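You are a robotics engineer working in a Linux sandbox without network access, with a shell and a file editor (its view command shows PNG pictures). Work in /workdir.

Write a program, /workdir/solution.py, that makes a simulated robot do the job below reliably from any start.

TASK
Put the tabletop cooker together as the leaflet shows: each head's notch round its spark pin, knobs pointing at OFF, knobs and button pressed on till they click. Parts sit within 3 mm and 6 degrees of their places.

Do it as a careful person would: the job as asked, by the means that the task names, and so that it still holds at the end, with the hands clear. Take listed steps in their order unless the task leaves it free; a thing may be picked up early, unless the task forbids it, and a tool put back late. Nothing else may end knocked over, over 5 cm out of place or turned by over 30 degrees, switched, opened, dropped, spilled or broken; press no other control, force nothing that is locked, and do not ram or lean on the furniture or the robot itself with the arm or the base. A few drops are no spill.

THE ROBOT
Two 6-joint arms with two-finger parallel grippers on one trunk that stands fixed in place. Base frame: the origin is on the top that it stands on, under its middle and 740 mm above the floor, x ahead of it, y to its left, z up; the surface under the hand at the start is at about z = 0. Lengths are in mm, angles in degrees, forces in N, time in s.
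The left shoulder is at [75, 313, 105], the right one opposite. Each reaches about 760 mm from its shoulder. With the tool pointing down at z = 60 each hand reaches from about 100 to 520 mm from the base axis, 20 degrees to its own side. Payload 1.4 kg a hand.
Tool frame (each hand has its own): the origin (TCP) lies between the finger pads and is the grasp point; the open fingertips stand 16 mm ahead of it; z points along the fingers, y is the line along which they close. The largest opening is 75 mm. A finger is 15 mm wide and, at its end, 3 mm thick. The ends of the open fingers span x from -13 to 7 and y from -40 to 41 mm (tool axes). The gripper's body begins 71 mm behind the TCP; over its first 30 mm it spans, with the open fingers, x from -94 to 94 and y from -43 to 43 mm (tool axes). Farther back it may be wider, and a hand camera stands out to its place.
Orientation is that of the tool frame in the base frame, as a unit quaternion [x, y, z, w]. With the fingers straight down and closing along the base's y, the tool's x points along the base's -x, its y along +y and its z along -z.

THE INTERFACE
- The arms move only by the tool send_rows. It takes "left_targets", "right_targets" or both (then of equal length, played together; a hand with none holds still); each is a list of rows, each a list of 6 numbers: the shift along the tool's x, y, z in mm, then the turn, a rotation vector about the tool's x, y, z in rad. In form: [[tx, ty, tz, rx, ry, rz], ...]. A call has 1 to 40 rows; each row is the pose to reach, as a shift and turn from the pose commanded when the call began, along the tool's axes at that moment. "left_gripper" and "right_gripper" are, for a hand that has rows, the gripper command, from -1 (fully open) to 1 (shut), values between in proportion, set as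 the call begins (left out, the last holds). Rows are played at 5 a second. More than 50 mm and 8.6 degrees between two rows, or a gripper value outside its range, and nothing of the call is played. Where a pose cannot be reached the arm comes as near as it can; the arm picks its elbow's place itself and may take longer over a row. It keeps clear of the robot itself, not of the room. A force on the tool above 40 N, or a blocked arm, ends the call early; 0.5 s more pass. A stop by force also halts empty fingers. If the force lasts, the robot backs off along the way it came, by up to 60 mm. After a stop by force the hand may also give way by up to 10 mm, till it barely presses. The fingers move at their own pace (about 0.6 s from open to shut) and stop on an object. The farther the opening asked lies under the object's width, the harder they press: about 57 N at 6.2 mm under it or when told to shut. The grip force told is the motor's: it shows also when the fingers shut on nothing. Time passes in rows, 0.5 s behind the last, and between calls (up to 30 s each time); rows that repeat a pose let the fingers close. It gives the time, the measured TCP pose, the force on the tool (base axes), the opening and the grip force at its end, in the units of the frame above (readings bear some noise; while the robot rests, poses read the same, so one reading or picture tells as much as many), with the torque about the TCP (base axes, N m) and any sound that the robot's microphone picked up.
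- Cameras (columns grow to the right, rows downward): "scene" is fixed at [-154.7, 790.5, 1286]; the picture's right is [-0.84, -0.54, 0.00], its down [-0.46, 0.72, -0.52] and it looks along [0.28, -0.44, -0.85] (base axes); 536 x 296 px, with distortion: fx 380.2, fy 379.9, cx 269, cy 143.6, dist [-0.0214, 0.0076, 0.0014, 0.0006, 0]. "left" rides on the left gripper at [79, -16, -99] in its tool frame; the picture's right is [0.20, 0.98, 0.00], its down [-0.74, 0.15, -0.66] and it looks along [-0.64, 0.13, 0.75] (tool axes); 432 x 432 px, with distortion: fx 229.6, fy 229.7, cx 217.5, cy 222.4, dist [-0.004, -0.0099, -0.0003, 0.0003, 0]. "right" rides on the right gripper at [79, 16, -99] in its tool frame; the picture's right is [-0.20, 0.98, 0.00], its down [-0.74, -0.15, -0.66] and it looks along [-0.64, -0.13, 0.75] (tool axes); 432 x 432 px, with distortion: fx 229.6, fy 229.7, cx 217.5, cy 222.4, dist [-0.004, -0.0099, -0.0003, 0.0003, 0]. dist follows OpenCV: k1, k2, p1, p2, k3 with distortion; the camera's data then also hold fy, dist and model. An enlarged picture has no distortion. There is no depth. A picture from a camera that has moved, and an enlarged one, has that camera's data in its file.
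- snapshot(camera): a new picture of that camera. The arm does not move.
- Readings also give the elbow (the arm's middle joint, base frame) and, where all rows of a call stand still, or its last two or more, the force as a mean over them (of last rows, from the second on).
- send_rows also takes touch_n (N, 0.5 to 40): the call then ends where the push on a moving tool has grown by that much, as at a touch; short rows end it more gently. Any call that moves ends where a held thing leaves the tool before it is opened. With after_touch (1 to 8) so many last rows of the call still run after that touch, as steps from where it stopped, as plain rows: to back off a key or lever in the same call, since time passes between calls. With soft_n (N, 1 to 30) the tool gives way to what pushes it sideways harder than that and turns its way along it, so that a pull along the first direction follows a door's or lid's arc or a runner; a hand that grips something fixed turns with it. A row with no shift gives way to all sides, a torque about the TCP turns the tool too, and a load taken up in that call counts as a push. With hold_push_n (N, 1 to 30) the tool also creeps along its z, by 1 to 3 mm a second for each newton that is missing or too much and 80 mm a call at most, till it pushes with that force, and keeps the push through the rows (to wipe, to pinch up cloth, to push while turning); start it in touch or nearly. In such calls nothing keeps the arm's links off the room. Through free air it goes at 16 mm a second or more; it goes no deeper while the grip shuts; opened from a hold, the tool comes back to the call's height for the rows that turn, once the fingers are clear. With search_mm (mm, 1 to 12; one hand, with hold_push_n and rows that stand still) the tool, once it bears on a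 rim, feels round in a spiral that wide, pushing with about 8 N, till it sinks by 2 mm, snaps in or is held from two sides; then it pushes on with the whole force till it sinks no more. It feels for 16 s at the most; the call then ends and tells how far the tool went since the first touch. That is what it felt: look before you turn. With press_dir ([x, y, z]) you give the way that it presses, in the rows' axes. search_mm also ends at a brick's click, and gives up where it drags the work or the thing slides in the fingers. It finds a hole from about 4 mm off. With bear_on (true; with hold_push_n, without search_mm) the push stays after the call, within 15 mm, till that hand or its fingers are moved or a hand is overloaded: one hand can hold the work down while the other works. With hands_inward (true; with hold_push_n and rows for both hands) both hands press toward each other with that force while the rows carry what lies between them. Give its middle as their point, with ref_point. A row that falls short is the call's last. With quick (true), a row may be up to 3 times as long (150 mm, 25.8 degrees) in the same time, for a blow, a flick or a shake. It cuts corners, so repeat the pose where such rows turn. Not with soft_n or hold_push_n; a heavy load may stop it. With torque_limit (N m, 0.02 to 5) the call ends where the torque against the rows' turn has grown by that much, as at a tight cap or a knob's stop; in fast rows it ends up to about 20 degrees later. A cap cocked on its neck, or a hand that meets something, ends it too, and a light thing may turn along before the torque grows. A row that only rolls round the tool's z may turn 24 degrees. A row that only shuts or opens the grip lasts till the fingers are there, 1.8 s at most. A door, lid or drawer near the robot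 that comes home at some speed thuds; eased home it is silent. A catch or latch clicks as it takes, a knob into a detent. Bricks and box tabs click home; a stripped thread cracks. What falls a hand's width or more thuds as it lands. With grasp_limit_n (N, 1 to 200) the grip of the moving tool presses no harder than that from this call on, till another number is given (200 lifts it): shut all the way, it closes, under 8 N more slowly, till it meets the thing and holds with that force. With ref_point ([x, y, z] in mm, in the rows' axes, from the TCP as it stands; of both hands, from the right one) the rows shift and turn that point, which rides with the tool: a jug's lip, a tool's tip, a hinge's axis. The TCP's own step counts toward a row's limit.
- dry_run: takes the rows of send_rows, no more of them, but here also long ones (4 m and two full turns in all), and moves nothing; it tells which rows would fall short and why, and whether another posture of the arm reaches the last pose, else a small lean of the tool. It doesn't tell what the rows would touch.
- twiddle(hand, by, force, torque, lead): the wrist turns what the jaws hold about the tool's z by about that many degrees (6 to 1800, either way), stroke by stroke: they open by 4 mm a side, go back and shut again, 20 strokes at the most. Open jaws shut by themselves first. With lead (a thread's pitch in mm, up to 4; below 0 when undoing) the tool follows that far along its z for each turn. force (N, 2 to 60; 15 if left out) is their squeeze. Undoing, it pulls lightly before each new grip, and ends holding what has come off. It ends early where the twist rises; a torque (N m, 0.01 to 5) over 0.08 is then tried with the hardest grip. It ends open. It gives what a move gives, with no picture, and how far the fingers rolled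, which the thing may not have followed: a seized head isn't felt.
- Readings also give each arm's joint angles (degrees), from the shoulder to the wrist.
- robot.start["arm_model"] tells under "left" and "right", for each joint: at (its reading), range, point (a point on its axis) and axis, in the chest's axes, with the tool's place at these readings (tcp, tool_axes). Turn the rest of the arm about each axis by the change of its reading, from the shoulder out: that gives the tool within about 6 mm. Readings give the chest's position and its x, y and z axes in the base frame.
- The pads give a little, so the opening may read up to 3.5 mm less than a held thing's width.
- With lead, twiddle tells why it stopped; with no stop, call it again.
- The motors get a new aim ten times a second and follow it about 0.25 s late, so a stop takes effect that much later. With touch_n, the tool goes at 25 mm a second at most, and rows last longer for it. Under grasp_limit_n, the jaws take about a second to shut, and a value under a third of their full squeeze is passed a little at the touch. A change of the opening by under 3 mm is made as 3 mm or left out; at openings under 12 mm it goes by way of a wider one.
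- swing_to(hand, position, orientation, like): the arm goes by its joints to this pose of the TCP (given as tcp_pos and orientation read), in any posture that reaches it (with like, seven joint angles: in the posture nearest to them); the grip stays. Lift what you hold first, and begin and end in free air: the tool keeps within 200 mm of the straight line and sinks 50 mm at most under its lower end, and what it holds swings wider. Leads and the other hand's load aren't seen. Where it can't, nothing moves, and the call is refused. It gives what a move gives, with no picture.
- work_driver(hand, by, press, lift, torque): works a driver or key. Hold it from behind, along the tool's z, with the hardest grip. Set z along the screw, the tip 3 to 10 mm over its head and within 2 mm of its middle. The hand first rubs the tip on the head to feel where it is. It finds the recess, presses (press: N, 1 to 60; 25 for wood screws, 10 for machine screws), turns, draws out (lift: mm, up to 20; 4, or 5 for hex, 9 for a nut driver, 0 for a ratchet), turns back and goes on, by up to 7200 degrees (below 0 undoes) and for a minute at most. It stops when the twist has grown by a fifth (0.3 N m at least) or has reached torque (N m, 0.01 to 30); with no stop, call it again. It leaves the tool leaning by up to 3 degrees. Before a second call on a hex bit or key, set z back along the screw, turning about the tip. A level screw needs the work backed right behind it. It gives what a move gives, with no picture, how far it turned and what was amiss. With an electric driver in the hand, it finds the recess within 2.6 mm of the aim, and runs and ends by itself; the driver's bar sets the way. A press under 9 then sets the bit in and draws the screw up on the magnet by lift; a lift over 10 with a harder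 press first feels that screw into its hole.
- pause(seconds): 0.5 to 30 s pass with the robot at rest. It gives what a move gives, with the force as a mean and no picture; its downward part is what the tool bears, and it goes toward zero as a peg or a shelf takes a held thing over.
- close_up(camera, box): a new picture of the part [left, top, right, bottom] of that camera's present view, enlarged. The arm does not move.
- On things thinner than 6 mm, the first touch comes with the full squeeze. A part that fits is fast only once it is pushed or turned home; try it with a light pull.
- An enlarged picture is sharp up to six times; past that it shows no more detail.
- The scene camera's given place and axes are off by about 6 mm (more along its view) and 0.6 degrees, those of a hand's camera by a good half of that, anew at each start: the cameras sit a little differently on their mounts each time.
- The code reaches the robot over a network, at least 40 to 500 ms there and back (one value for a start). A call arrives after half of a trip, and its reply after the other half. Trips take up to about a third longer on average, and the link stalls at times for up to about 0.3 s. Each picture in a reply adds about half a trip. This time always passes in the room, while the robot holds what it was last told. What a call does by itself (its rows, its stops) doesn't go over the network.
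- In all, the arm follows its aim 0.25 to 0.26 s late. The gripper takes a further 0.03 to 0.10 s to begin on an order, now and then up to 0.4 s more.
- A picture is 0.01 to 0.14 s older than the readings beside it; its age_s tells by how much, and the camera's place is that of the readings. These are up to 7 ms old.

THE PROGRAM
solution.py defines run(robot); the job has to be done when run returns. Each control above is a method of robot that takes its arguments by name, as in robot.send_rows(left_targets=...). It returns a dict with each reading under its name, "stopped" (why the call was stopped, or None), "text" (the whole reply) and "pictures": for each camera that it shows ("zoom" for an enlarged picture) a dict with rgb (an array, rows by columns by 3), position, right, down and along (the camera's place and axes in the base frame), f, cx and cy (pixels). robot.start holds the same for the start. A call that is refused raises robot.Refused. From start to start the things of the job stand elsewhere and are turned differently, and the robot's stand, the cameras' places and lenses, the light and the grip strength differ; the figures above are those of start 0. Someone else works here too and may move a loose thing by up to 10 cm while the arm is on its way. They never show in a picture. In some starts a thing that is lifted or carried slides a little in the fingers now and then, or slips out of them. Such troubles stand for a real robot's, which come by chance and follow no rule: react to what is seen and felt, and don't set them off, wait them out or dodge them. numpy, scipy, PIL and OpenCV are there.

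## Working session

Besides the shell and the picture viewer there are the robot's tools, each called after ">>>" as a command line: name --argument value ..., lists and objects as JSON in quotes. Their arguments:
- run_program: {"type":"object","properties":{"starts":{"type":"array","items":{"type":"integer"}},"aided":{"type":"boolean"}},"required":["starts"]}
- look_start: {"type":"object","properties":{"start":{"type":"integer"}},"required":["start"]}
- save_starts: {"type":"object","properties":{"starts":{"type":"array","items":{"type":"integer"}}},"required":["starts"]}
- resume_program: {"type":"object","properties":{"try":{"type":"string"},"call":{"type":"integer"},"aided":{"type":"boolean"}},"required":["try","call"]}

Start 0 reads:
time_s: 0.0
left_tcp_pos: [236.3, 499.7, 116.6]
left_orientation: [-0.002, 1.0, 0.005, -0.002]
left_contact_force: [-0.1, 0.1, -1.3]
left_torque: [0.03, 0.01, -0.01]
left_gripper_width: 75.1
left_grasp_force: 0.2
left_joint angles: [-41.9, 5.3, 0.0, 101.1, 73.4, 90.6, -41.7]
left_elbow: [93.0, 330.0, 368.0]
right_tcp_pos: [396.9, -296.8, 122.3]
right_orientation: [0.002, 1.0, 0.002, -0.012]
right_contact_force: [0.5, 0.1, -0.4]
right_torque: [0.01, -0.01, -0.02]
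right_gripper_width: 75.1
right_grasp_force: 0.0
right_joint angles: [0.4, 25.9, 0.0, 73.6, 82.0, 89.8, 0.6]
right_elbow: [195.0, -299.0, 342.9]
chest position: [-0.2, 0.0, 105.0]
chest axes: [[1.0, 0.0, 0.0], [0.0, 1.0, 0.0], [0.0, 0.0, 1.0]]
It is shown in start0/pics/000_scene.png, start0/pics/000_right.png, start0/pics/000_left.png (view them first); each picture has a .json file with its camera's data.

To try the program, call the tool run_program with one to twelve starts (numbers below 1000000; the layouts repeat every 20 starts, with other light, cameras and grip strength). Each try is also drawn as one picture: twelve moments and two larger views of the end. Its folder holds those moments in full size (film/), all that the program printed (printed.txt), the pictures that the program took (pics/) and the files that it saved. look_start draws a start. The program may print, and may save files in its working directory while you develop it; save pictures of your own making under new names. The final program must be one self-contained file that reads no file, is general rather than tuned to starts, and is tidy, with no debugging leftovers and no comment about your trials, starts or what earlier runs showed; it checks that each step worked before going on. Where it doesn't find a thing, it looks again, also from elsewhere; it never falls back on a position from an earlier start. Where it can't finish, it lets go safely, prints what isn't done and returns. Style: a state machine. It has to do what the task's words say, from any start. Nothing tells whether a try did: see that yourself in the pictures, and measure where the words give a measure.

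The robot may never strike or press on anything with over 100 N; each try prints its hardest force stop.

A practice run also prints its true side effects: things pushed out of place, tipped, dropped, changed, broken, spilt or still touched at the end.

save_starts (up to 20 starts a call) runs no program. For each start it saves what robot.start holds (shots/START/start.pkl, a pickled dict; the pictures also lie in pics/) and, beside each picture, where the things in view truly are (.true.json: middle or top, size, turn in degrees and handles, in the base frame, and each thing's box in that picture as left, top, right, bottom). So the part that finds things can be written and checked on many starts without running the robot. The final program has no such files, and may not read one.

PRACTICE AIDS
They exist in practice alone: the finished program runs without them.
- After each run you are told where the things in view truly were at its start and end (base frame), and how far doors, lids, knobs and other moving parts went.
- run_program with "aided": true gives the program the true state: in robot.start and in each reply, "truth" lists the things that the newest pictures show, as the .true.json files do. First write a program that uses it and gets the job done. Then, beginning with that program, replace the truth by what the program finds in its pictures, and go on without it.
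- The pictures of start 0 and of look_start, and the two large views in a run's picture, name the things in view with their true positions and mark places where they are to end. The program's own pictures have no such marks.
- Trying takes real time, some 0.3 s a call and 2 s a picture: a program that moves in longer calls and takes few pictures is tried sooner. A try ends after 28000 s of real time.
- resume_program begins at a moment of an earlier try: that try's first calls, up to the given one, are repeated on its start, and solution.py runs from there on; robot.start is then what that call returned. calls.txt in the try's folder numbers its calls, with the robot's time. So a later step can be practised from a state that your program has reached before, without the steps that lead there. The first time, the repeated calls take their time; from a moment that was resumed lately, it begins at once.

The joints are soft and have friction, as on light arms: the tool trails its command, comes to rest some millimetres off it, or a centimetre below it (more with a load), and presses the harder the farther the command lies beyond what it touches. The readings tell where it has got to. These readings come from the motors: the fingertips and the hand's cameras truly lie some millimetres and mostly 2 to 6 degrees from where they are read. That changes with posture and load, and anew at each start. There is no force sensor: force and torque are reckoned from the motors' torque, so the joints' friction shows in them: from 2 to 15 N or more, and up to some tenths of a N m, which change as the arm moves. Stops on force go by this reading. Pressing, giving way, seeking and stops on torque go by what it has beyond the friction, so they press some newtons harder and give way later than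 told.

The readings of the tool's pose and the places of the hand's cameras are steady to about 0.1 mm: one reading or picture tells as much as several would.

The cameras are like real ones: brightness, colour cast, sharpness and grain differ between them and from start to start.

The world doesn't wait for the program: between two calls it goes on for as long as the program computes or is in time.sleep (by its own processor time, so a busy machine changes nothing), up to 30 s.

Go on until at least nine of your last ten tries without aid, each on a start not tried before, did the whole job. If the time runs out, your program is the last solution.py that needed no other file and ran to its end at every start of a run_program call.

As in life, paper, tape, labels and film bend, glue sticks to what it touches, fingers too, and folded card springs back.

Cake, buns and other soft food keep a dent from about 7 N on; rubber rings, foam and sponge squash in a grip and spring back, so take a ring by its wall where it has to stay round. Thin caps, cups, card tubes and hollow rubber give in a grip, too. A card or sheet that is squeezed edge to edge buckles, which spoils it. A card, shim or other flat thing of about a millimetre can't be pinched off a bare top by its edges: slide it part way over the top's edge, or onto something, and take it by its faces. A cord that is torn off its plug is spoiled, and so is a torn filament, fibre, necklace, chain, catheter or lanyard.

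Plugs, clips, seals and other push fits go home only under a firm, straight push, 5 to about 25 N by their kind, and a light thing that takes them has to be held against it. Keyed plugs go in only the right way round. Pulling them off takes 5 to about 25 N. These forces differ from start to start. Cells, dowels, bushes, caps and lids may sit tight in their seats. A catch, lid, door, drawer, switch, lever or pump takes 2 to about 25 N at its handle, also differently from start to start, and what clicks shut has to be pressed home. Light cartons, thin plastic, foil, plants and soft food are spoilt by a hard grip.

```bash
cd /workdir; ls -laR . | head -50; cat start0/pics/*.json; nproc; free -g; python3 -c "import cv2, scipy, numpy; print(cv2.__version__, scipy.__version__, numpy.__version__)"; pip list 2>/dev/null
```

```text
.:
total 16
drwxr-xr-x  4 agent agent 4096 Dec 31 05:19 .
drwxr-xr-x 22 root  root  4096 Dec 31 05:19 ..
drwxr-xr-x  2 agent agent 4096 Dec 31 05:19 pics
drwxr-xr-x  3 agent agent 4096 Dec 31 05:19 start0

./pics:
total 8
drwxr-xr-x 2 agent agent 4096 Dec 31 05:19 .
drwxr-xr-x 4 agent agent 4096 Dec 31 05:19 ..

./start0:
total 12
drwxr-xr-x 3 agent agent 4096 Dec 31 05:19 .
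drwxr-xr-x 4 agent agent 4096 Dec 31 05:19 ..
drwxr-xr-x 2 agent agent 4096 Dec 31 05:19 pics

./start0/pics:
total 676
drwxr-xr-x 2 agent agent   4096 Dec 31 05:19 .
drwxr-xr-x 3 agent agent   4096 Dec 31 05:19 ..
-rw-r--r-- 1 agent agent    273 Jan  1  1970 000_left.json
-rw-r--r-- 1 agent agent 229174 Jan  1  1970 000_left.png
-rw-r--r-- 1 agent agent    275 Jan  1  1970 000_right.json
-rw-r--r-- 1 agent agent 191936 Jan  1  1970 000_right.png
-rw-r--r-- 1 agent agent    275 Jan  1  1970 000_scene.json
-rw-r--r-- 1 agent agent 248315 Jan  1  1970 000_scene.png
{"position": [157.0, 482.5, 216.0], "right": [-0.2055, 0.9785, 0.0126], "down": [0.7408, 0.1472, 0.6553], "along": [0.6394, 0.144, -0.7553], "f": 229.6, "cx": 217.5, "cy": 222.4, "fy": 229.7, "dist": [-0.004, -0.0099, -0.0003, 0.0003, 0], "model": "radial", "age_s": 0.099}{"position": [322.0, -280.6, 222.7], "right": [0.2088, 0.978, -0.0011], "down": [0.7542, -0.1602, 0.6368], "along": [0.6226, -0.1338, -0.771], "f": 229.6, "cx": 217.5, "cy": 222.4, "fy": 229.7, "dist": [-0.004, -0.0099, -0.0003, 0.0003, 0], "model": "radial", "age_s": 0.083}{"position": [-154.7, 790.5, 1286.0], "right": [-0.8443, -0.5358, 0.0], "down": [-0.4576, 0.721, -0.5204], "along": [0.2788, -0.4394, -0.8539], "f": 380.2, "cx": 269.0, "cy": 143.6, "fy": 379.9, "dist": [-0.0214, 0.0076, 0.0014, 0.0006, 0], "model": "radial", "age_s": 0.108}2
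               total        used        free      shared  buff/cache   available
Mem:               3           0           3           0           0           3
Swap:              0           0           0
4.12.0 1.16.1 2.3.5
```

View /workdir/start0/pics/000_scene.png

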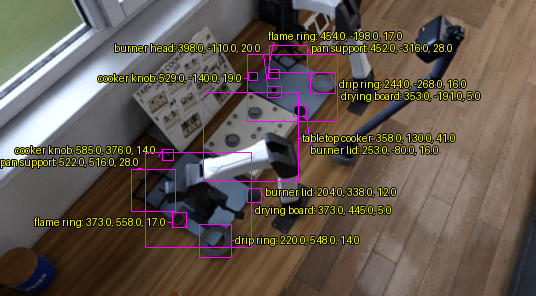

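View /workdir/start0/pics/000_right.png

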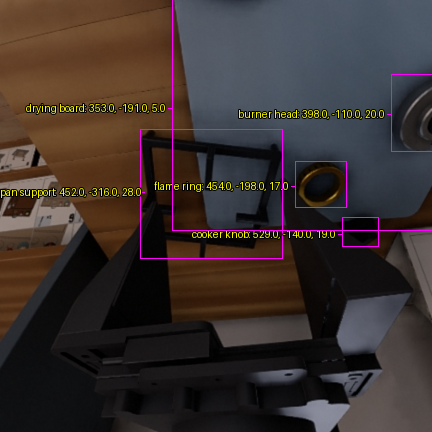

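View /workdir/start0/pics/000_left.png

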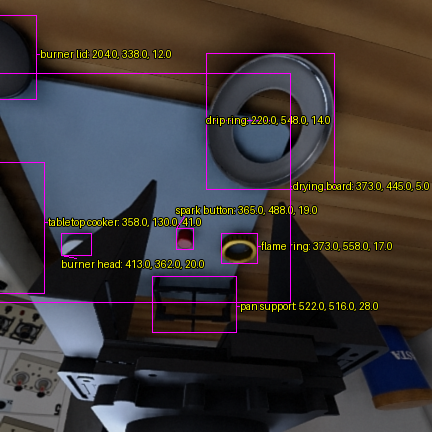

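>>> save_starts --starts '[0,1,2,3,4,5,6,7,8,9,10,11,12,13,14,15,16,17,18,19]'

```text
shots/0: start.pkl, pics/000_scene.true.json, pics/000_right.true.json, pics/000_left.true.json
shots/1: start.pkl, pics/000_scene.true.json, pics/000_right.true.json, pics/000_left.true.json
shots/2: start.pkl, pics/000_scene.true.json, pics/000_right.true.json, pics/000_left.true.json
shots/3: start.pkl, pics/000_scene.true.json, pics/000_right.true.json, pics/000_left.true.json
shots/4: start.pkl, pics/000_scene.true.json, pics/000_right.true.json, pics/000_left.true.json
shots/5: start.pkl, pics/000_scene.true.json, pics/000_right.true.json, pics/000_left.true.json
shots/6: start.pkl, pics/000_scene.true.json, pics/000_right.true.json, pics/000_left.true.json
shots/7: start.pkl, pics/000_scene.true.json, pics/000_right.true.json, pics/000_left.true.json
shots/8: start.pkl, pics/000_scene.true.json, pics/000_right.true.json, pics/000_left.true.json
shots/9: start.pkl, pics/000_scene.true.json, pics/000_right.true.json, pics/000_left.true.json
shots/10: start.pkl, pics/000_scene.true.json, pics/000_right.true.json, pics/000_left.true.json
shots/11: start.pkl, pics/000_scene.true.json, pics/000_right.true.json, pics/000_left.true.json
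shots/12: start.pkl, pics/000_scene.true.json, pics/000_right.true.json, pics/000_left.true.json
shots/13: start.pkl, pics/000_scene.true.json, pics/000_right.true.json, pics/000_left.true.json
shots/14: start.pkl, pics/000_scene.true.json, pics/000_right.true.json, pics/000_left.true.json
shots/15: start.pkl, pics/000_scene.true.json, pics/000_right.true.json, pics/000_left.true.json
shots/16: start.pkl, pics/000_scene.true.json, pics/000_right.true.json, pics/000_left.true.json
shots/17: start.pkl, pics/000_scene.true.json, pics/000_right.true.json, pics/000_left.true.json
shots/18: start.pkl, pics/000_scene.true.json, pics/000_right.true.json, pics/000_left.true.json
shots/19: start.pkl, pics/000_scene.true.json, pics/000_right.true.json, pics/000_left.true.json
```

```bash
cd /workdir; ls shots/0 shots/0/pics; for f in shots/0/pics/*.true.json; do echo $f; cat $f; echo; done; python3 -c "
import pickle
d=pickle.load(open('shots/0/start.pkl','rb'))
for k,v in d.items():
    if k=='pictures':
        for c,p in v.items(): print(c,{a:(b.shape if a=='rgb' else b) for a,b in p.items()})
    else: print(k,v)
"
```

```text
shots/0:
pics
start.pkl

shots/0/pics:
000_left.json
000_left.png
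000_left.true.json
000_right.json
000_right.png
000_right.true.json
000_scene.json
000_scene.png
000_scene.true.json
shots/0/pics/000_left.true.json
{"time_s": 0.0, "things": [{"name": "tabletop cooker", "centre": [358.0, 130.0, 41.0], "size": [320.0, 256.0, 81.0], "yaw": -90.0, "tilt": 0, "foot_top_z": [0.0, 81.0], "box": [-13, 162, 44, 293]}, {"name": "drip ring", "centre": [220.0, 548.0, 14.0], "size": [106.0, 106.0, 11.0], "yaw": -171.0, "tilt": 9, "foot_top_z": [-3.0, 31.0], "box": [206, 53, 334, 189]}, {"name": "burner head", "centre": [413.0, 362.0, 20.0], "size": [56.0, 56.0, 20.0], "yaw": -115.0, "tilt": 0, "foot_top_z": [10.0, 30.0], "box": [61, 233, 91, 255]}, {"name": "flame ring", "centre": [373.0, 558.0, 17.0], "size": [45.0, 45.0, 14.0], "yaw": 47.0, "tilt": 0, "foot_top_z": [10.0, 24.0], "box": [221, 233, 257, 263]}, {"name": "burner lid", "centre": [204.0, 338.0, 12.0], "size": [52.0, 52.0, 12.0], "yaw": -6.0, "tilt": 26, "foot_top_z": [-5.0, 30.0], "box": [-11, 15, 36, 99]}, {"name": "pan support", "centre": [522.0, 516.0, 28.0], "size": [124.0, 124.0, 46.0], "yaw": -85.0, "tilt": 5, "foot_top_z": [0.0, 56.0], "box": [152, 276, 236, 332]}, {"name": "drip ring", "centre": [244.0, -268.0, 16.0], "size": [106.0, 106.0, 11.0], "yaw": -27.0, "tilt": 0, "foot_top_z": [10.0, 21.0]}, {"name": "burner head", "centre": [398.0, -110.0, 20.0], "size": [56.0, 56.0, 20.0], "yaw": -68.0, "tilt": 0, "foot_top_z": [10.0, 30.0]}, {"name": "flame ring", "centre": [454.0, -198.0, 17.0], "size": [45.0, 45.0, 14.0], "yaw": 33.0, "tilt": 0, "foot_top_z": [10.0, 24.0]}, {"name": "burner lid", "centre": [253.0, -80.0, 16.0], "size": [52.0, 52.0, 12.0], "yaw": -80.0, "tilt": 0, "foot_top_z": [10.0, 22.0]}, {"name": "pan support", "centre": [452.0, -316.0, 28.0], "size": [124.0,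 124.0, 46.0], "yaw": -104.0, "tilt": 4, "foot_top_z": [0.0, 56.0]}, {"name": "cooker knob", "centre": [585.0, 376.0, 14.0], "size": [33.0, 36.0, 27.0], "yaw": 85.0, "tilt": 0, "foot_top_z": [0.0, 27.0]}, {"name": "cooker knob", "centre": [529.0, -140.0, 19.0], "size": [33.0, 36.0, 27.0], "yaw": -98.0, "tilt": 23, "foot_top_z": [-1.0, 39.0]}, {"name": "spark button", "centre": [365.0, 488.0, 19.0], "size": [20.0, 20.0, 18.0], "yaw": 72.0, "tilt": 0, "foot_top_z": [10.0, 28.0], "box": [176, 228, 193, 249]}, {"name": "drying board", "centre": [353.0, -191.0, 5.0], "size": [250.0, 320.0, 10.0], "yaw": -93.0, "tilt": 0, "foot_top_z": [0.0, 10.0]}, {"name": "drying board", "centre": [373.0, 445.0, 5.0], "size": [250.0, 320.0, 10.0], "yaw": -90.0, "tilt": 0, "foot_top_z": [0.0, 10.0], "box": [-8, 73, 290, 302]}]}
shots/0/pics/000_right.true.json
{"time_s": 0.0, "things": [{"name": "tabletop cooker", "centre": [358.0, 130.0, 41.0], "size": [320.0, 256.0, 81.0], "yaw": -90.0, "tilt": 0, "foot_top_z": [0.0, 81.0]}, {"name": "drip ring", "centre": [220.0, 548.0, 14.0], "size": [106.0, 106.0, 11.0], "yaw": -171.0, "tilt": 9, "foot_top_z": [-3.0, 31.0]}, {"name": "burner head", "centre": [413.0, 362.0, 20.0], "size": [56.0, 56.0, 20.0], "yaw": -115.0, "tilt": 0, "foot_top_z": [10.0, 30.0]}, {"name": "flame ring", "centre": [373.0, 558.0, 17.0], "size": [45.0, 45.0, 14.0], "yaw": 47.0, "tilt": 0, "foot_top_z": [10.0, 24.0]}, {"name": "burner lid", "centre": [204.0, 338.0, 12.0], "size": [52.0, 52.0, 12.0], "yaw": -6.0, "tilt": 26, "foot_top_z": [-5.0, 30.0]}, {"name": "pan support", "centre": [522.0, 516.0, 28.0], "size": [124.0, 124.0, 46.0], "yaw": -85.0, "tilt": 5, "foot_top_z": [0.0, 56.0]}, {"name": "drip ring", "centre": [244.0, -268.0, 16.0], "size": [106.0, 106.0, 11.0], "yaw":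 -27.0, "tilt": 0, "foot_top_z": [10.0, 21.0]}, {"name": "burner head", "centre": [398.0, -110.0, 20.0], "size": [56.0, 56.0, 20.0], "yaw": -68.0, "tilt": 0, "foot_top_z": [10.0, 30.0], "box": [391, 74, 448, 151]}, {"name": "flame ring", "centre": [454.0, -198.0, 17.0], "size": [45.0, 45.0, 14.0], "yaw": 33.0, "tilt": 0, "foot_top_z": [10.0, 24.0], "box": [295, 161, 346, 207]}, {"name": "burner lid", "centre": [253.0, -80.0, 16.0], "size": [52.0, 52.0, 12.0], "yaw": -80.0, "tilt": 0, "foot_top_z": [10.0, 22.0]}, {"name": "pan support", "centre": [452.0, -316.0, 28.0], "size": [124.0, 124.0, 46.0], "yaw": -104.0, "tilt": 4, "foot_top_z": [0.0, 56.0], "box": [140, 129, 282, 258]}, {"name": "cooker knob", "centre": [585.0, 376.0, 14.0], "size": [33.0, 36.0, 27.0], "yaw": 85.0, "tilt": 0, "foot_top_z": [0.0, 27.0]}, {"name": "cooker knob", "centre": [529.0, -140.0, 19.0], "size": [33.0, 36.0, 27.0], "yaw": -98.0, "tilt": 23, "foot_top_z": [-1.0, 39.0], "box": [342, 217, 378, 246]}, {"name": "spark button", "centre": [365.0, 488.0, 19.0], "size": [20.0, 20.0, 18.0], "yaw": 72.0, "tilt": 0, "foot_top_z": [10.0, 28.0]}, {"name": "drying board", "centre": [353.0, -191.0, 5.0], "size": [250.0, 320.0, 10.0], "yaw": -93.0, "tilt": 0, "foot_top_z": [0.0, 10.0], "box": [172, -8, 448, 230]}, {"name": "drying board", "centre": [373.0, 445.0, 5.0], "size": [250.0, 320.0, 10.0], "yaw": -90.0, "tilt": 0, "foot_top_z": [0.0, 10.0]}]}
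shots/0/pics/000_scene.true.json
{"time_s": 0.0, "things": [{"name": "tabletop cooker", "centre": [358.0, 130.0, 41.0], "size": [320.0, 256.0, 81.0], "yaw": -90.0, "tilt": 0, "foot_top_z": [0.0, 81.0], "box": [203, 92, 298, 181]}, {"name": "drip ring", "centre": [220.0, 548.0, 14.0], "size": [106.0, 106.0, 11.0], "yaw": -171.0, "tilt": 9, "foot_top_z": [-3.0, 31.0], "box": [199, 224, 231, 257]}, {"name": "burner head", "centre": [413.0, 362.0, 20.0], "size": [56.0, 56.0, 20.0], "yaw": -115.0, "tilt": 0, "foot_top_z": [10.0, 30.0]}, {"name": "flame ring", "centre": [373.0, 558.0, 17.0], "size": [45.0, 45.0, 14.0], "yaw": 47.0, "tilt": 0, "foot_top_z": [10.0, 24.0], "box": [172, 212, 186, 227]}, {"name": "burner lid", "centre": [204.0, 338.0, 12.0], "size": [52.0, 52.0, 12.0], "yaw": -6.0, "tilt": 26, "foot_top_z": [-5.0, 30.0], "box": [247, 188, 261, 202]}, {"name": "pan support", "centre": [522.0, 516.0, 28.0], "size": [124.0, 124.0, 46.0], "yaw": -85.0, "tilt": 5, "foot_top_z": [0.0, 56.0], "box": [131, 169, 175, 211]}, {"name": "drip ring", "centre": [244.0, -268.0, 16.0], "size": [106.0, 106.0, 11.0], "yaw": -27.0, "tilt": 0, "foot_top_z": [10.0, 21.0], "box": [310, 72, 335, 93]}, {"name": "burner head", "centre": [398.0, -110.0, 20.0], "size": [56.0, 56.0, 20.0], "yaw": -68.0, "tilt": 0, "foot_top_z": [10.0, 30.0], "box": [267, 86, 281, 97]}, {"name": "flame ring", "centre": [454.0, -198.0, 17.0], "size": [45.0, 45.0, 14.0], "yaw": 33.0, "tilt": 0, "foot_top_z": [10.0, 24.0], "box": [268, 69, 279, 78]}, {"name": "burner lid", "centre": [253.0, -80.0, 16.0], "size": [52.0, 52.0, 12.0], "yaw": -80.0, "tilt": 0, "foot_top_z": [10.0, 22.0], "box": [293, 105, 306, 116]}, {"name": "pan support", "centre": [452.0, -316.0, 28.0], "size": [124.0, 124.0, 46.0], "yaw": -104.0,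 "tilt": 4, "foot_top_z": [0.0, 56.0], "box": [269, 45, 307, 72]}, {"name": "cooker knob", "centre": [585.0, 376.0, 14.0], "size": [33.0, 36.0, 27.0], "yaw": 85.0, "tilt": 0, "foot_top_z": [0.0, 27.0], "box": [162, 149, 173, 160]}, {"name": "cooker knob", "centre": [529.0, -140.0, 19.0], "size": [33.0, 36.0, 27.0], "yaw": -98.0, "tilt": 23, "foot_top_z": [-1.0, 39.0], "box": [248, 72, 257, 80]}, {"name": "spark button", "centre": [365.0, 488.0, 19.0], "size": [20.0, 20.0, 18.0], "yaw": 72.0, "tilt": 0, "foot_top_z": [10.0, 28.0]}, {"name": "drying board", "centre": [353.0, -191.0, 5.0], "size": [250.0, 320.0, 10.0], "yaw": -93.0, "tilt": 0, "foot_top_z": [0.0, 10.0], "box": [247, 54, 337, 121]}, {"name": "drying board", "centre": [373.0, 445.0, 5.0], "size": [250.0, 320.0, 10.0], "yaw": -90.0, "tilt": 0, "foot_top_z": [0.0, 10.0], "box": [145, 152, 251, 247]}]}
stopped None
text time_s: 0.0
left_tcp_pos: [236.3, 499.7, 116.6]
left_orientation: [-0.002, 1.0, 0.005, -0.002]
left_contact_force: [-0.1, 0.1, -1.3]
left_torque: [0.03, 0.01, -0.01]
left_gripper_width: 75.1
left_grasp_force: 0.2
left_joint angles: [-41.9, 5.3, 0.0, 101.1, 73.4, 90.6, -41.7]
left_elbow: [93.0, 330.0, 368.0]
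right_tcp_pos: [396.9, -296.8, 122.3]
right_orientation: [0.002, 1.0, 0.002, -0.012]
right_contact_force: [0.5, 0.1, -0.4]
right_torque: [0.01, -0.01, -0.02]
right_gripper_width: 75.1
right_grasp_force: 0.0
right_joint angles: [0.4, 25.9, 0.0, 73.6, 82.0, 89.8, 0.6]
right_elbow: [195.0, -299.0, 342.9]
chest position: [-0.2, 0.0, 105.0]
chest axes: [[1.0, 0.0, 0.0], [0.0, 1.0, 0.0], [0.0, 0.0, 1.0]]
time_s 0.0
left_tcp_pos [236.3, 499.7, 116.6]
left_orientation [-0.002, 1.0, 0.005, -0.002]
left_contact_force [-0.1, 0.1, -1.3]
left_torque [0.03, 0.01, -0.01]
left_gripper_width 75.1
left_grasp_force 0.2
left_joint angles [-41.9, 5.3, 0.0, 101.1, 73.4, 90.6, -41.7]
left_elbow [93.0, 330.0, 368.0]
right_tcp_pos [396.9, -296.8, 122.3]
right_orientation [0.002, 1.0, 0.002, -0.012]
right_contact_force [0.5, 0.1, -0.4]
right_torque [0.01, -0.01, -0.02]
right_gripper_width 75.1
right_grasp_force 0.0
right_joint angles [0.4, 25.9, 0.0, 73.6, 82.0, 89.8, 0.6]
right_elbow [195.0, -299.0, 342.9]
chest position [-0.2, 0.0, 105.0]
chest axes [[1.0, 0.0, 0.0], [0.0, 1.0, 0.0], [0.0, 0.0, 1.0]]
scene {'position': array([-154.7,  790.5, 1286. ]), 'right': array([-0.8443, -0.5358,  0.    ]), 'down': array([-0.4576,  0.721 , -0.5204]), 'along': array([ 0.2788, -0.4394, -0.8539]), 'f': 380.2, 'cx': 269.0, 'cy': 143.6, 'fy': 379.9, 'dist': array([-0.0214,  0.0076,  0.0014,  0.0006,  0.    ]), 'model': 'radial', 'age_s': 0.108, 'rgb': (296, 536, 3)}
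right {'position': array([ 322. , -280.6,  222.7]), 'right': array([ 0.2088,  0.978 , -0.0011]), 'down': array([ 0.7542, -0.1602,  0.6368]), 'along': array([ 0.6226, -0.1338, -0.771 ]), 'f': 229.6, 'cx': 217.5, 'cy': 222.4, 'fy': 229.7, 'dist': array([-0.004 , -0.0099, -0.0003,  0.0003,  0.    ]), 'model': 'radial', 'age_s': 0.083, 'rgb': (432, 432, 3)}
left {'position': array([157. , 482.5, 216. ]), 'right': array([-0.2055,  0.9785,  0.0126]), 'down': array([0.7408, 0.1472, 0.6553]), 'along': array([ 0.6394,  0.144 , -0.7553]), 'f': 229.6, 'cx': 217.5, 'cy': 222.4, 'fy': 229.7, 'dist': array([-0.004 , -0.0099, -0.0003,  0.0003,  0.    ]), 'model': 'radial', 'age_s': 0.099, 'rgb': (432, 432, 3)}
arm_model {'left': {'at': [-41.9, 5.27, 0.0, 101.06, 73.38, 90.6, -41.68], 'range': [[-148.0, 173.0], [-88.0, 118.0], [0.0, 0.0], [2.0, 175.0], [-88.0, 88.0], [2.0, 178.0], [-118.0, 118.0]], 'point': [[60.0, 300.0, -40.9], [74.9, 313.3, 0.0], [74.9, 313.3, 0.0], [92.9, 329.5, 262.9], [280.5, 497.8, 251.6], [310.2, 524.4, 177.8], [280.7, 498.5, 142.3]], 'axis': [[0.0, 0.0, -1.0], [-0.6678, 0.7444, 0.0], [0.0, 0.0, 0.0], [-0.6678, 0.7444, 0.0], [-0.6678, 0.7444, 0.0], [0.7444, 0.6678, 0.0051], [0.0032, -0.0113, 0.9999]], 'slides': [False, False, False, False, False, False, False], 'tcp': [236.3, 499.8, 11.5], 'tool_axes': [[-1.0, -0.0039, 0.0031], [-0.0038, 0.9999, 0.0113], [-0.0032, 0.0113, -0.9999]]}, 'right': {'at': [0.35, 25.89, 0.0, 73.56, 81.96, 89.79, 0.63], 'range': [[-148.0, 173.0], [-88.0, 118.0], [0.0, 0.0], [2.0, 175.0], [-88.0, 88.0], [2.0, 178.0], [-118.0, 118.0]], 'point': [[60.0, -300.0, -40.9], [80.0, -299.9, 0.0], [80.0, -299.9, 0.0], [195.3, -299.1, 237.5], [446.8, -297.6, 256.5], [484.5, -297.4, 181.6], [444.1, -297.5, 147.2]], 'axis': [[0.0, 0.0, 1.0], [-0.0061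, 1.0, 0.0], [0.0, 0.0, 0.0], [-0.0061, 1.0, 0.0], [-0.0061, 1.0, 0.0], [-0.9997, -0.0061, 0.0246], [-0.0246, 0.0035, -0.9997]], 'slides': [False, False, False, False, False, False, False], 'tcp': [396.9, -296.8, 17.4], 'tool_axes': [[-0.9997, 0.0048, 0.0246], [0.0049, 1.0, 0.0033], [-0.0246, 0.0035, -0.9997]]}}
```

```bash
cd /workdir; python3 -c "
import json,pickle
for s in range(20):
    d=pickle.load(open(f'shots/{s}/start.pkl','rb'))
    t=json.load(open(f'shots/{s}/pics/000_scene.true.json'))['things']
    p=d['pictures']
    print('==',s,'scene',p['scene']['position'],p['scene']['along'],p['scene']['f'],p['scene']['rgb'].shape,'L',d['left_tcp_pos'],'R',d['right_tcp_pos'],p['left']['f'],p['left']['rgb'].shape,d['chest position'], d['arm_model']['left']['point'][0])
    for x in t: print('   ',x['name'][:12].ljust(12),[int(a) for a in x['centre']],[int(a) for a in x['size']],int(x['yaw']),x['tilt'],[k for k in x if k not in ('name','centre','size','yaw','tilt','foot_top_z','box')] or '')
"
```

```text
== 0 scene [-154.7  790.5 1286. ] [ 0.2788 -0.4394 -0.8539] 380.2 (296, 536, 3) L [236.3, 499.7, 116.6] R [396.9, -296.8, 122.3] 229.6 (432, 432, 3) [-0.2, 0.0, 105.0] [60.0, 300.0, -40.9]
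    tabletop coo [358, 130, 41] [320, 256, 81] -90 0 
    drip ring    [220, 548, 14] [106, 106, 11] -171 9 
    burner head  [413, 362, 20] [56, 56, 20] -115 0 
    flame ring   [373, 558, 17] [45, 45, 14] 47 0 
    burner lid   [204, 338, 12] [52, 52, 12] -6 26 
    pan support  [522, 516, 28] [124, 124, 46] -85 5 
    drip ring    [244, -268, 16] [106, 106, 11] -27 0 
    burner head  [398, -110, 20] [56, 56, 20] -68 0 
    flame ring   [454, -198, 17] [45, 45, 14] 33 0 
    burner lid   [253, -80, 16] [52, 52, 12] -80 0 
    pan support  [452, -316, 28] [124, 124, 46] -104 4 
    cooker knob  [585, 376, 14] [33, 36, 27] 85 0 
    cooker knob  [529, -140, 19] [33, 36, 27] -98 23 
    spark button [365, 488, 19] [20, 20, 18] 72 0 
    drying board [353, -191, 5] [250, 320, 10] -93 0 
    drying board [373, 445, 5] [250, 320, 10] -90 0 
== 1 scene [-231.6 -488.5  942.1] [ 0.4915  0.4107 -0.7679] 394.8 (296, 536, 3) L [396.6, 296.6, 117.6] R [396.8, -296.4, 121.8] 229.6 (432, 432, 3) [0.1, -0.1, 104.9] [60.0, 300.0, -40.9]
    tabletop coo [344, 76, 41] [320, 256, 81] -92 0 
    drip ring    [311, 485, 16] [106, 106, 11] 101 0 
    burner head  [413, 312, 20] [56, 56, 20] -115 0 
    flame ring   [313, 329, 17] [45, 45, 14] 77 0 
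    burner lid   [208, 295, 14] [52, 52, 12] 27 33 
    pan support  [483, 528, 28] [124, 124, 46] 93 4 
    drip ring    [283, -338, 16] [106, 106, 11] -27 0 
    burner head  [413, -152, 20] [56, 56, 20] -65 0 
    flame ring   [324, -153, 17] [45, 45, 14] 57 0 
    burner lid   [216, -163, 16] [52, 52, 12] 124 0 
    pan support  [466, -363, 28] [124, 124, 46] 159 4 
    cooker knob  [484, 332, 24] [33, 36, 27] -100 0 
    cooker knob  [493, -152, 24] [33, 36, 27] -90 0 
    spark button [304, 387, 19] [20, 20, 18] 24 0 
    drying board [373, -235, 5] [250, 320, 10] -90 0 
    drying board [373, 395, 5] [250, 320, 10] -90 0 
== 2 scene [-110.6  557.8  936.3] [ 0.2982 -0.4443 -0.8448] 321.0 (296, 536, 3) L [396.3, 296.6, 116.3] R [396.8, -296.5, 121.6] 229.6 (432, 432, 3) [-0.1, -0.1, 105.0] [60.0, 300.0, -40.9]
    tabletop coo [381, 87, 41] [320, 256, 81] -88 0 
    drip ring    [234, 459, 16] [106, 106, 11] -90 0 
    burner head  [413, 312, 20] [56, 56, 20] -115 0 
    flame ring   [333, 312, 17] [45, 45, 14] -90 0 
    burner lid   [253, 312, 16] [52, 52, 12] -90 0 
    pan support  [438, 442, 33] [124, 124, 46] -173 0 
    drip ring    [204, -339, 16] [106, 106, 11] 53 0 
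    burner head  [380, -163, 20] [56, 56, 20] -69 0 
    flame ring   [358, -279, 17] [45, 45, 14] -4 0 
    burner lid   [220, -152, 16] [52, 52, 12] -94 0 
    pan support  [457, -323, 28] [124, 124, 46] -92 4 
    cooker knob  [557, 393, 14] [33, 36, 27] -86 0 
    cooker knob  [459, -169, 24] [33, 36, 27] -94 0 
    spark button [325, 471, 19] [20, 20, 18] -38 0 
    drying board [334, -243, 5] [250, 320, 10] -94 0 
    drying board [373, 395, 5] [250, 320, 10] -90 0 
== 3 scene [ -595.9 -1118.9  1189.8] [ 0.5218  0.6045 -0.6019] 396.7 (296, 536, 3) L [398.4, 296.6, 117.5] R [396.8, -296.7, 122.2] 229.6 (432, 432, 3) [-0.0, 0.0, 105.0] [60.0, 300.0, -40.9]
    tabletop coo [370, 75, 41] [320, 256, 81] -93 0 
    drip ring    [254, 482, 16] [106, 106, 11] -72 0 
    burner head  [400, 358, 20] [56, 56, 20] 91 0 
    flame ring   [331, 327, 17] [45, 45, 14] -90 0 
    burner lid   [206, 311, 14] [52, 52, 12] -129 33 
    pan support  [423, 481, 33] [124, 124, 46] 162 0 
    drip ring    [280, -329, 16] [106, 106, 11] -139 0 
    burner head  [413, -152, 20] [56, 56, 20] -65 0 
    flame ring   [333, -152, 17] [45, 45, 14] -90 0 
    pan support  [462, -367, 28] [124, 124, 46] -85 5 
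    cooker knob  [491, 355, 24] [33, 36, 27] 170 0 
    cooker knob  [496, -187, 24] [33, 36, 27] -90 0 
    spark button [267, 383, 19] [20, 20, 18] -116 0 
    drying board [373, -235, 5] [250, 320, 10] -90 0 
    drying board [371, 410, 5] [250, 320, 10] -90 0 
    cooker leafl [643, 80, 133] [420, 193, 265] -90 0 
== 4 scene [  -3.2 -112.8 1138.5] [ 0.2354  0.1912 -0.9529] 335.3 (296, 536, 3) L [396.3, 297.0, 117.0] R [396.0, -296.7, 121.6] 229.6 (432, 432, 3) [0.0, -0.1, 105.2] [60.0, 300.0, -40.9]
    tabletop coo [358, 130, 41] [320, 256, 81] -90 0 
    drip ring    [231, 573, 13] [106, 106, 11] 107 8 
    burner head  [413, 362, 20] [56, 56, 20] -115 0 
    flame ring   [324, 353, 17] [45, 45, 14] -68 0 
    burner lid   [209, 346, 14] [52, 52, 12] -32 35 
    pan support  [526, 529, 28] [124, 124, 46] 144 4 
    drip ring    [334, -226, 16] [106, 106, 11] -124 0 
    burner head  [413, -102, 20] [56, 56, 20] -65 0 
    flame ring   [317, -70, 17] [45, 45, 14] 98 0 
    burner lid   [205, -100, 13] [52, 52, 12] -128 27 
    pan support  [497, -247, 28] [124, 124, 46] 169 5 
    cooker knob  [566, 401, 14] [33, 36, 27] 64 0 
    cooker knob  [493, -102, 24] [33, 36, 27] -90 0 
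    spark button [361, 425, 19] [20, 20, 18] -90 0 
    drying board [373, -185, 5] [250, 320, 10] -90 0 
    drying board [373, 445, 5] [250, 320, 10] -90 0 
== 5 scene [ -70.4 -423.7 1047.9] [ 0.3123  0.3598 -0.8792] 334.9 (296, 536, 3) L [397.6, 296.6, 104.6] R [396.2, -296.5, 122.3] 229.6 (432, 432, 3) [-0.0, -0.0, 105.1] [60.0, 300.0, -40.9]
    tabletop coo [391, 75, 41] [320, 256, 81] -90 0 
    drip ring    [261, 494, 16] [106, 106, 11] -120 0 
    burner head  [408, 330, 20] [56, 56, 20] 159 0 
    flame ring   [232, 302, 17] [45, 45, 14] 160 0 
    burner lid   [300, 380, 16] [52, 52, 12] 179 0 
    pan support  [468, 537, 28] [124, 124, 46] -108 5 
    drip ring    [311, -365, 16] [106, 106, 11] -177 0 
    burner head  [397, -192, 20] [56, 56, 20] -111 0 
    flame ring   [249, -206, 17] [45, 45, 14] -18 0 
    burner lid   [527, -254, 12] [52, 52, 12] -19 24 
    pan support  [482, -365, 28] [124, 124, 46] -92 4 
    cooker knob  [485, 314, 24] [33, 36, 27] -91 0 
    cooker knob  [479, -173, 24] [33, 36, 27] -91 0 
    spark button [248, 372, 19] [20, 20, 18] 158 0 
    drying board [357, -254, 5] [250, 320, 10] -91 0 
    drying board [366, 398, 5] [250, 320, 10] -91 0 
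== 6 scene [-320.7 -610.7  690.6] [ 0.6447  0.5512 -0.5296] 396.7 (296, 536, 3) L [254.6, 482.1, 116.7] R [398.1, -296.5, 122.2] 229.6 (432, 432, 3) [-0.1, -0.1, 104.9] [60.0, 300.0, -40.9]
    tabletop coo [331, 125, 41] [320, 256, 81] -93 0 
    drip ring    [232, 566, 16] [106, 106, 11] 127 0 
    burner head  [363, 362, 20] [56, 56, 20] -115 0 
    flame ring   [283, 362, 17] [45, 45, 14] -90 0 
    burner lid   [169, 343, 16] [52, 52, 12] -170 0 
    pan support  [401, 535, 28] [124, 124, 46] -93 5 
    drip ring    [227, -276, 16] [106, 106, 11] 5 0 
    burner head  [415, -154, 20] [56, 56, 20] -100 0 
    flame ring   [305, -89, 17] [45, 45, 14] 5 0 
    burner lid   [175, -111, 16] [52, 52, 12] -67 0 
    pan support  [411, -295, 28] [124, 124, 46] 26 5 
    cooker knob  [463, 372, 24] [33, 36, 27] -90 0 
    cooker knob  [493, -117, 20] [33, 36, 27] -5 29 
    spark button [311, 425, 19] [20, 20, 18] -90 0 
    drying board [323, 445, 5] [250, 320, 10] -90 0 
    drying board [323, -185, 5] [250, 320, 10] -90 0 
== 7 scene [  47.6  438.  1158.3] [ 0.1375 -0.2697 -0.9531] 298.2 (296, 536, 3) L [396.6, 297.1, 116.5] R [396.6, -296.6, 121.6] 229.6 (432, 432, 3) [-0.1, -0.0, 104.9] [60.0, 300.0, -40.9]
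    tabletop coo [373, 87, 41] [320, 256, 81] -91 0 
    drip ring    [211, 503, 14] [106, 106, 11] -21 9 
    burner head  [408, 320, 20] [56, 56, 20] -116 0 
    flame ring   [328, 321, 17] [45, 45, 14] -91 0 
    burner lid   [214, 358, 16] [52, 52, 12] -100 0 
    pan support  [432, 516, 28] [124, 124, 46] -63 5 
    drip ring    [259, -368, 14] [106, 106, 11] 50 9 
    burner head  [413, -152, 20] [56, 56, 20] -65 0 
    flame ring   [333, -152, 17] [45, 45, 14] -90 0 
    burner lid   [208, -186, 14] [52, 52, 12] -66 33 
    pan support  [480, -343, 28] [124, 124, 46] 160 4 
    cooker knob  [508, 352, 24] [33, 36, 27] 99 0 
    cooker knob  [493, -152, 24] [33, 36, 27] -90 0 
    spark button [357, 384, 19] [20, 20, 18] -91 0 
    drying board [373, -235, 5] [250, 320, 10] -90 0 
    drying board [369, 404, 5] [250, 320, 10] -91 0 
== 8 scene [-193.9 -505.3  803.3] [ 0.4935  0.4902 -0.7185] 353.8 (296, 536, 3) L [397.4, 296.7, 117.5] R [395.9, -297.0, 122.8] 229.6 (432, 432, 3) [0.1, -0.2, 105.1] [60.0, 300.0, -40.9]
    tabletop coo [358, 80, 41] [320, 256, 81] -90 0 
    drip ring    [205, 480, 14] [106, 106, 11] -145 10 
    burner head  [409, 316, 20] [56, 56, 20] -116 0 
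    flame ring   [310, 315, 17] [45, 45, 14] 118 0 
    burner lid   [228, 291, 16] [52, 52, 12] -101 0 
    pan support  [549, 430, 28] [124, 124, 46] -126 4 
    drip ring    [267, -337, 16] [106, 106, 11] -97 0 
    burner head  [413, -152, 20] [56, 56, 20] -65 0 
    flame ring   [333, -152, 17] [45, 45, 14] -90 0 
    burner lid   [205, -128, 13] [52, 52, 12] 61 28 
    pan support  [462, -298, 33] [124, 124, 46] -9 0 
    cooker knob  [489, 315, 24] [33, 36, 27] -91 0 
    spark button [379, 451, 19] [20, 20, 18] 50 0 
    drying board [373, -235, 5] [250, 320, 10] -90 0 
    drying board [370, 400, 5] [250, 320, 10] -91 0 
    cooker leafl [643, 80, 133] [420, 193, 265] -90 0 
== 9 scene [ -681.3 -1498.   1343.2] [ 0.4501  0.6954 -0.5601] 396.7 (296, 536, 3) L [253.4, 482.1, 110.6] R [397.0, -296.4, 122.0] 229.6 (432, 432, 3) [-0.0, -0.1, 104.9] [60.0, 300.0, -40.9]
    tabletop coo [358, 130, 41] [320, 256, 81] -90 0 
    drip ring    [225, 554, 14] [106, 106, 11] 35 9 
    burner head  [413, 362, 20] [56, 56, 20] -115 0 
    flame ring   [278, 330, 17] [45, 45, 14] -83 0 
    burner lid   [253, 417, 16] [52, 52, 12] -172 0 
    pan support  [508, 532, 28] [124, 124, 46] 19 5 
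    drip ring    [237, -263, 16] [106, 106, 11] -50 0 
    burner head  [365, -116, 20] [56, 56, 20] 109 0 
    flame ring   [354, -269, 17] [45, 45, 14] -64 0 
    pan support  [489, -223, 28] [124, 124, 46] -94 5 
    cooker knob  [524, 402, 24] [33, 36, 27] -89 0 
    cooker knob  [444, -93, 24] [33, 36, 27] -88 0 
    spark button [360, 452, 19] [20, 20, 18] -12 0 
    drying board [373, 445, 5] [250, 320, 10] -90 0 
    drying board [327, -181, 5] [250, 320, 10] -88 0 Traceback (most recent call last):
  File "<string>", line 8, in <module>
    for x in t: print('   ',x['name'][:12].ljust(12),[int(a) for a in x['centre']],[int(a) for a in x['size']],int(x['yaw']),x['tilt'],[k for k in x if k not in ('name','centre','size','yaw','tilt','foot_top_z','box')] or '')
                                                                                                    ~^^^^^^^^
KeyError: 'size'
```

```bash
cd /workdir; mkdir -p dev; python3 -c "
import cv2,numpy as np
ims=[cv2.resize(cv2.imread(f'shots/{s}/pics/000_scene.png'),(536,296)) for s in range(20)]
cv2.imwrite('dev/scenes_a.png',np.vstack([np.hstack(ims[i*3:i*3+3]) for i in range(4)]))
"
```

```text
(no output)
```

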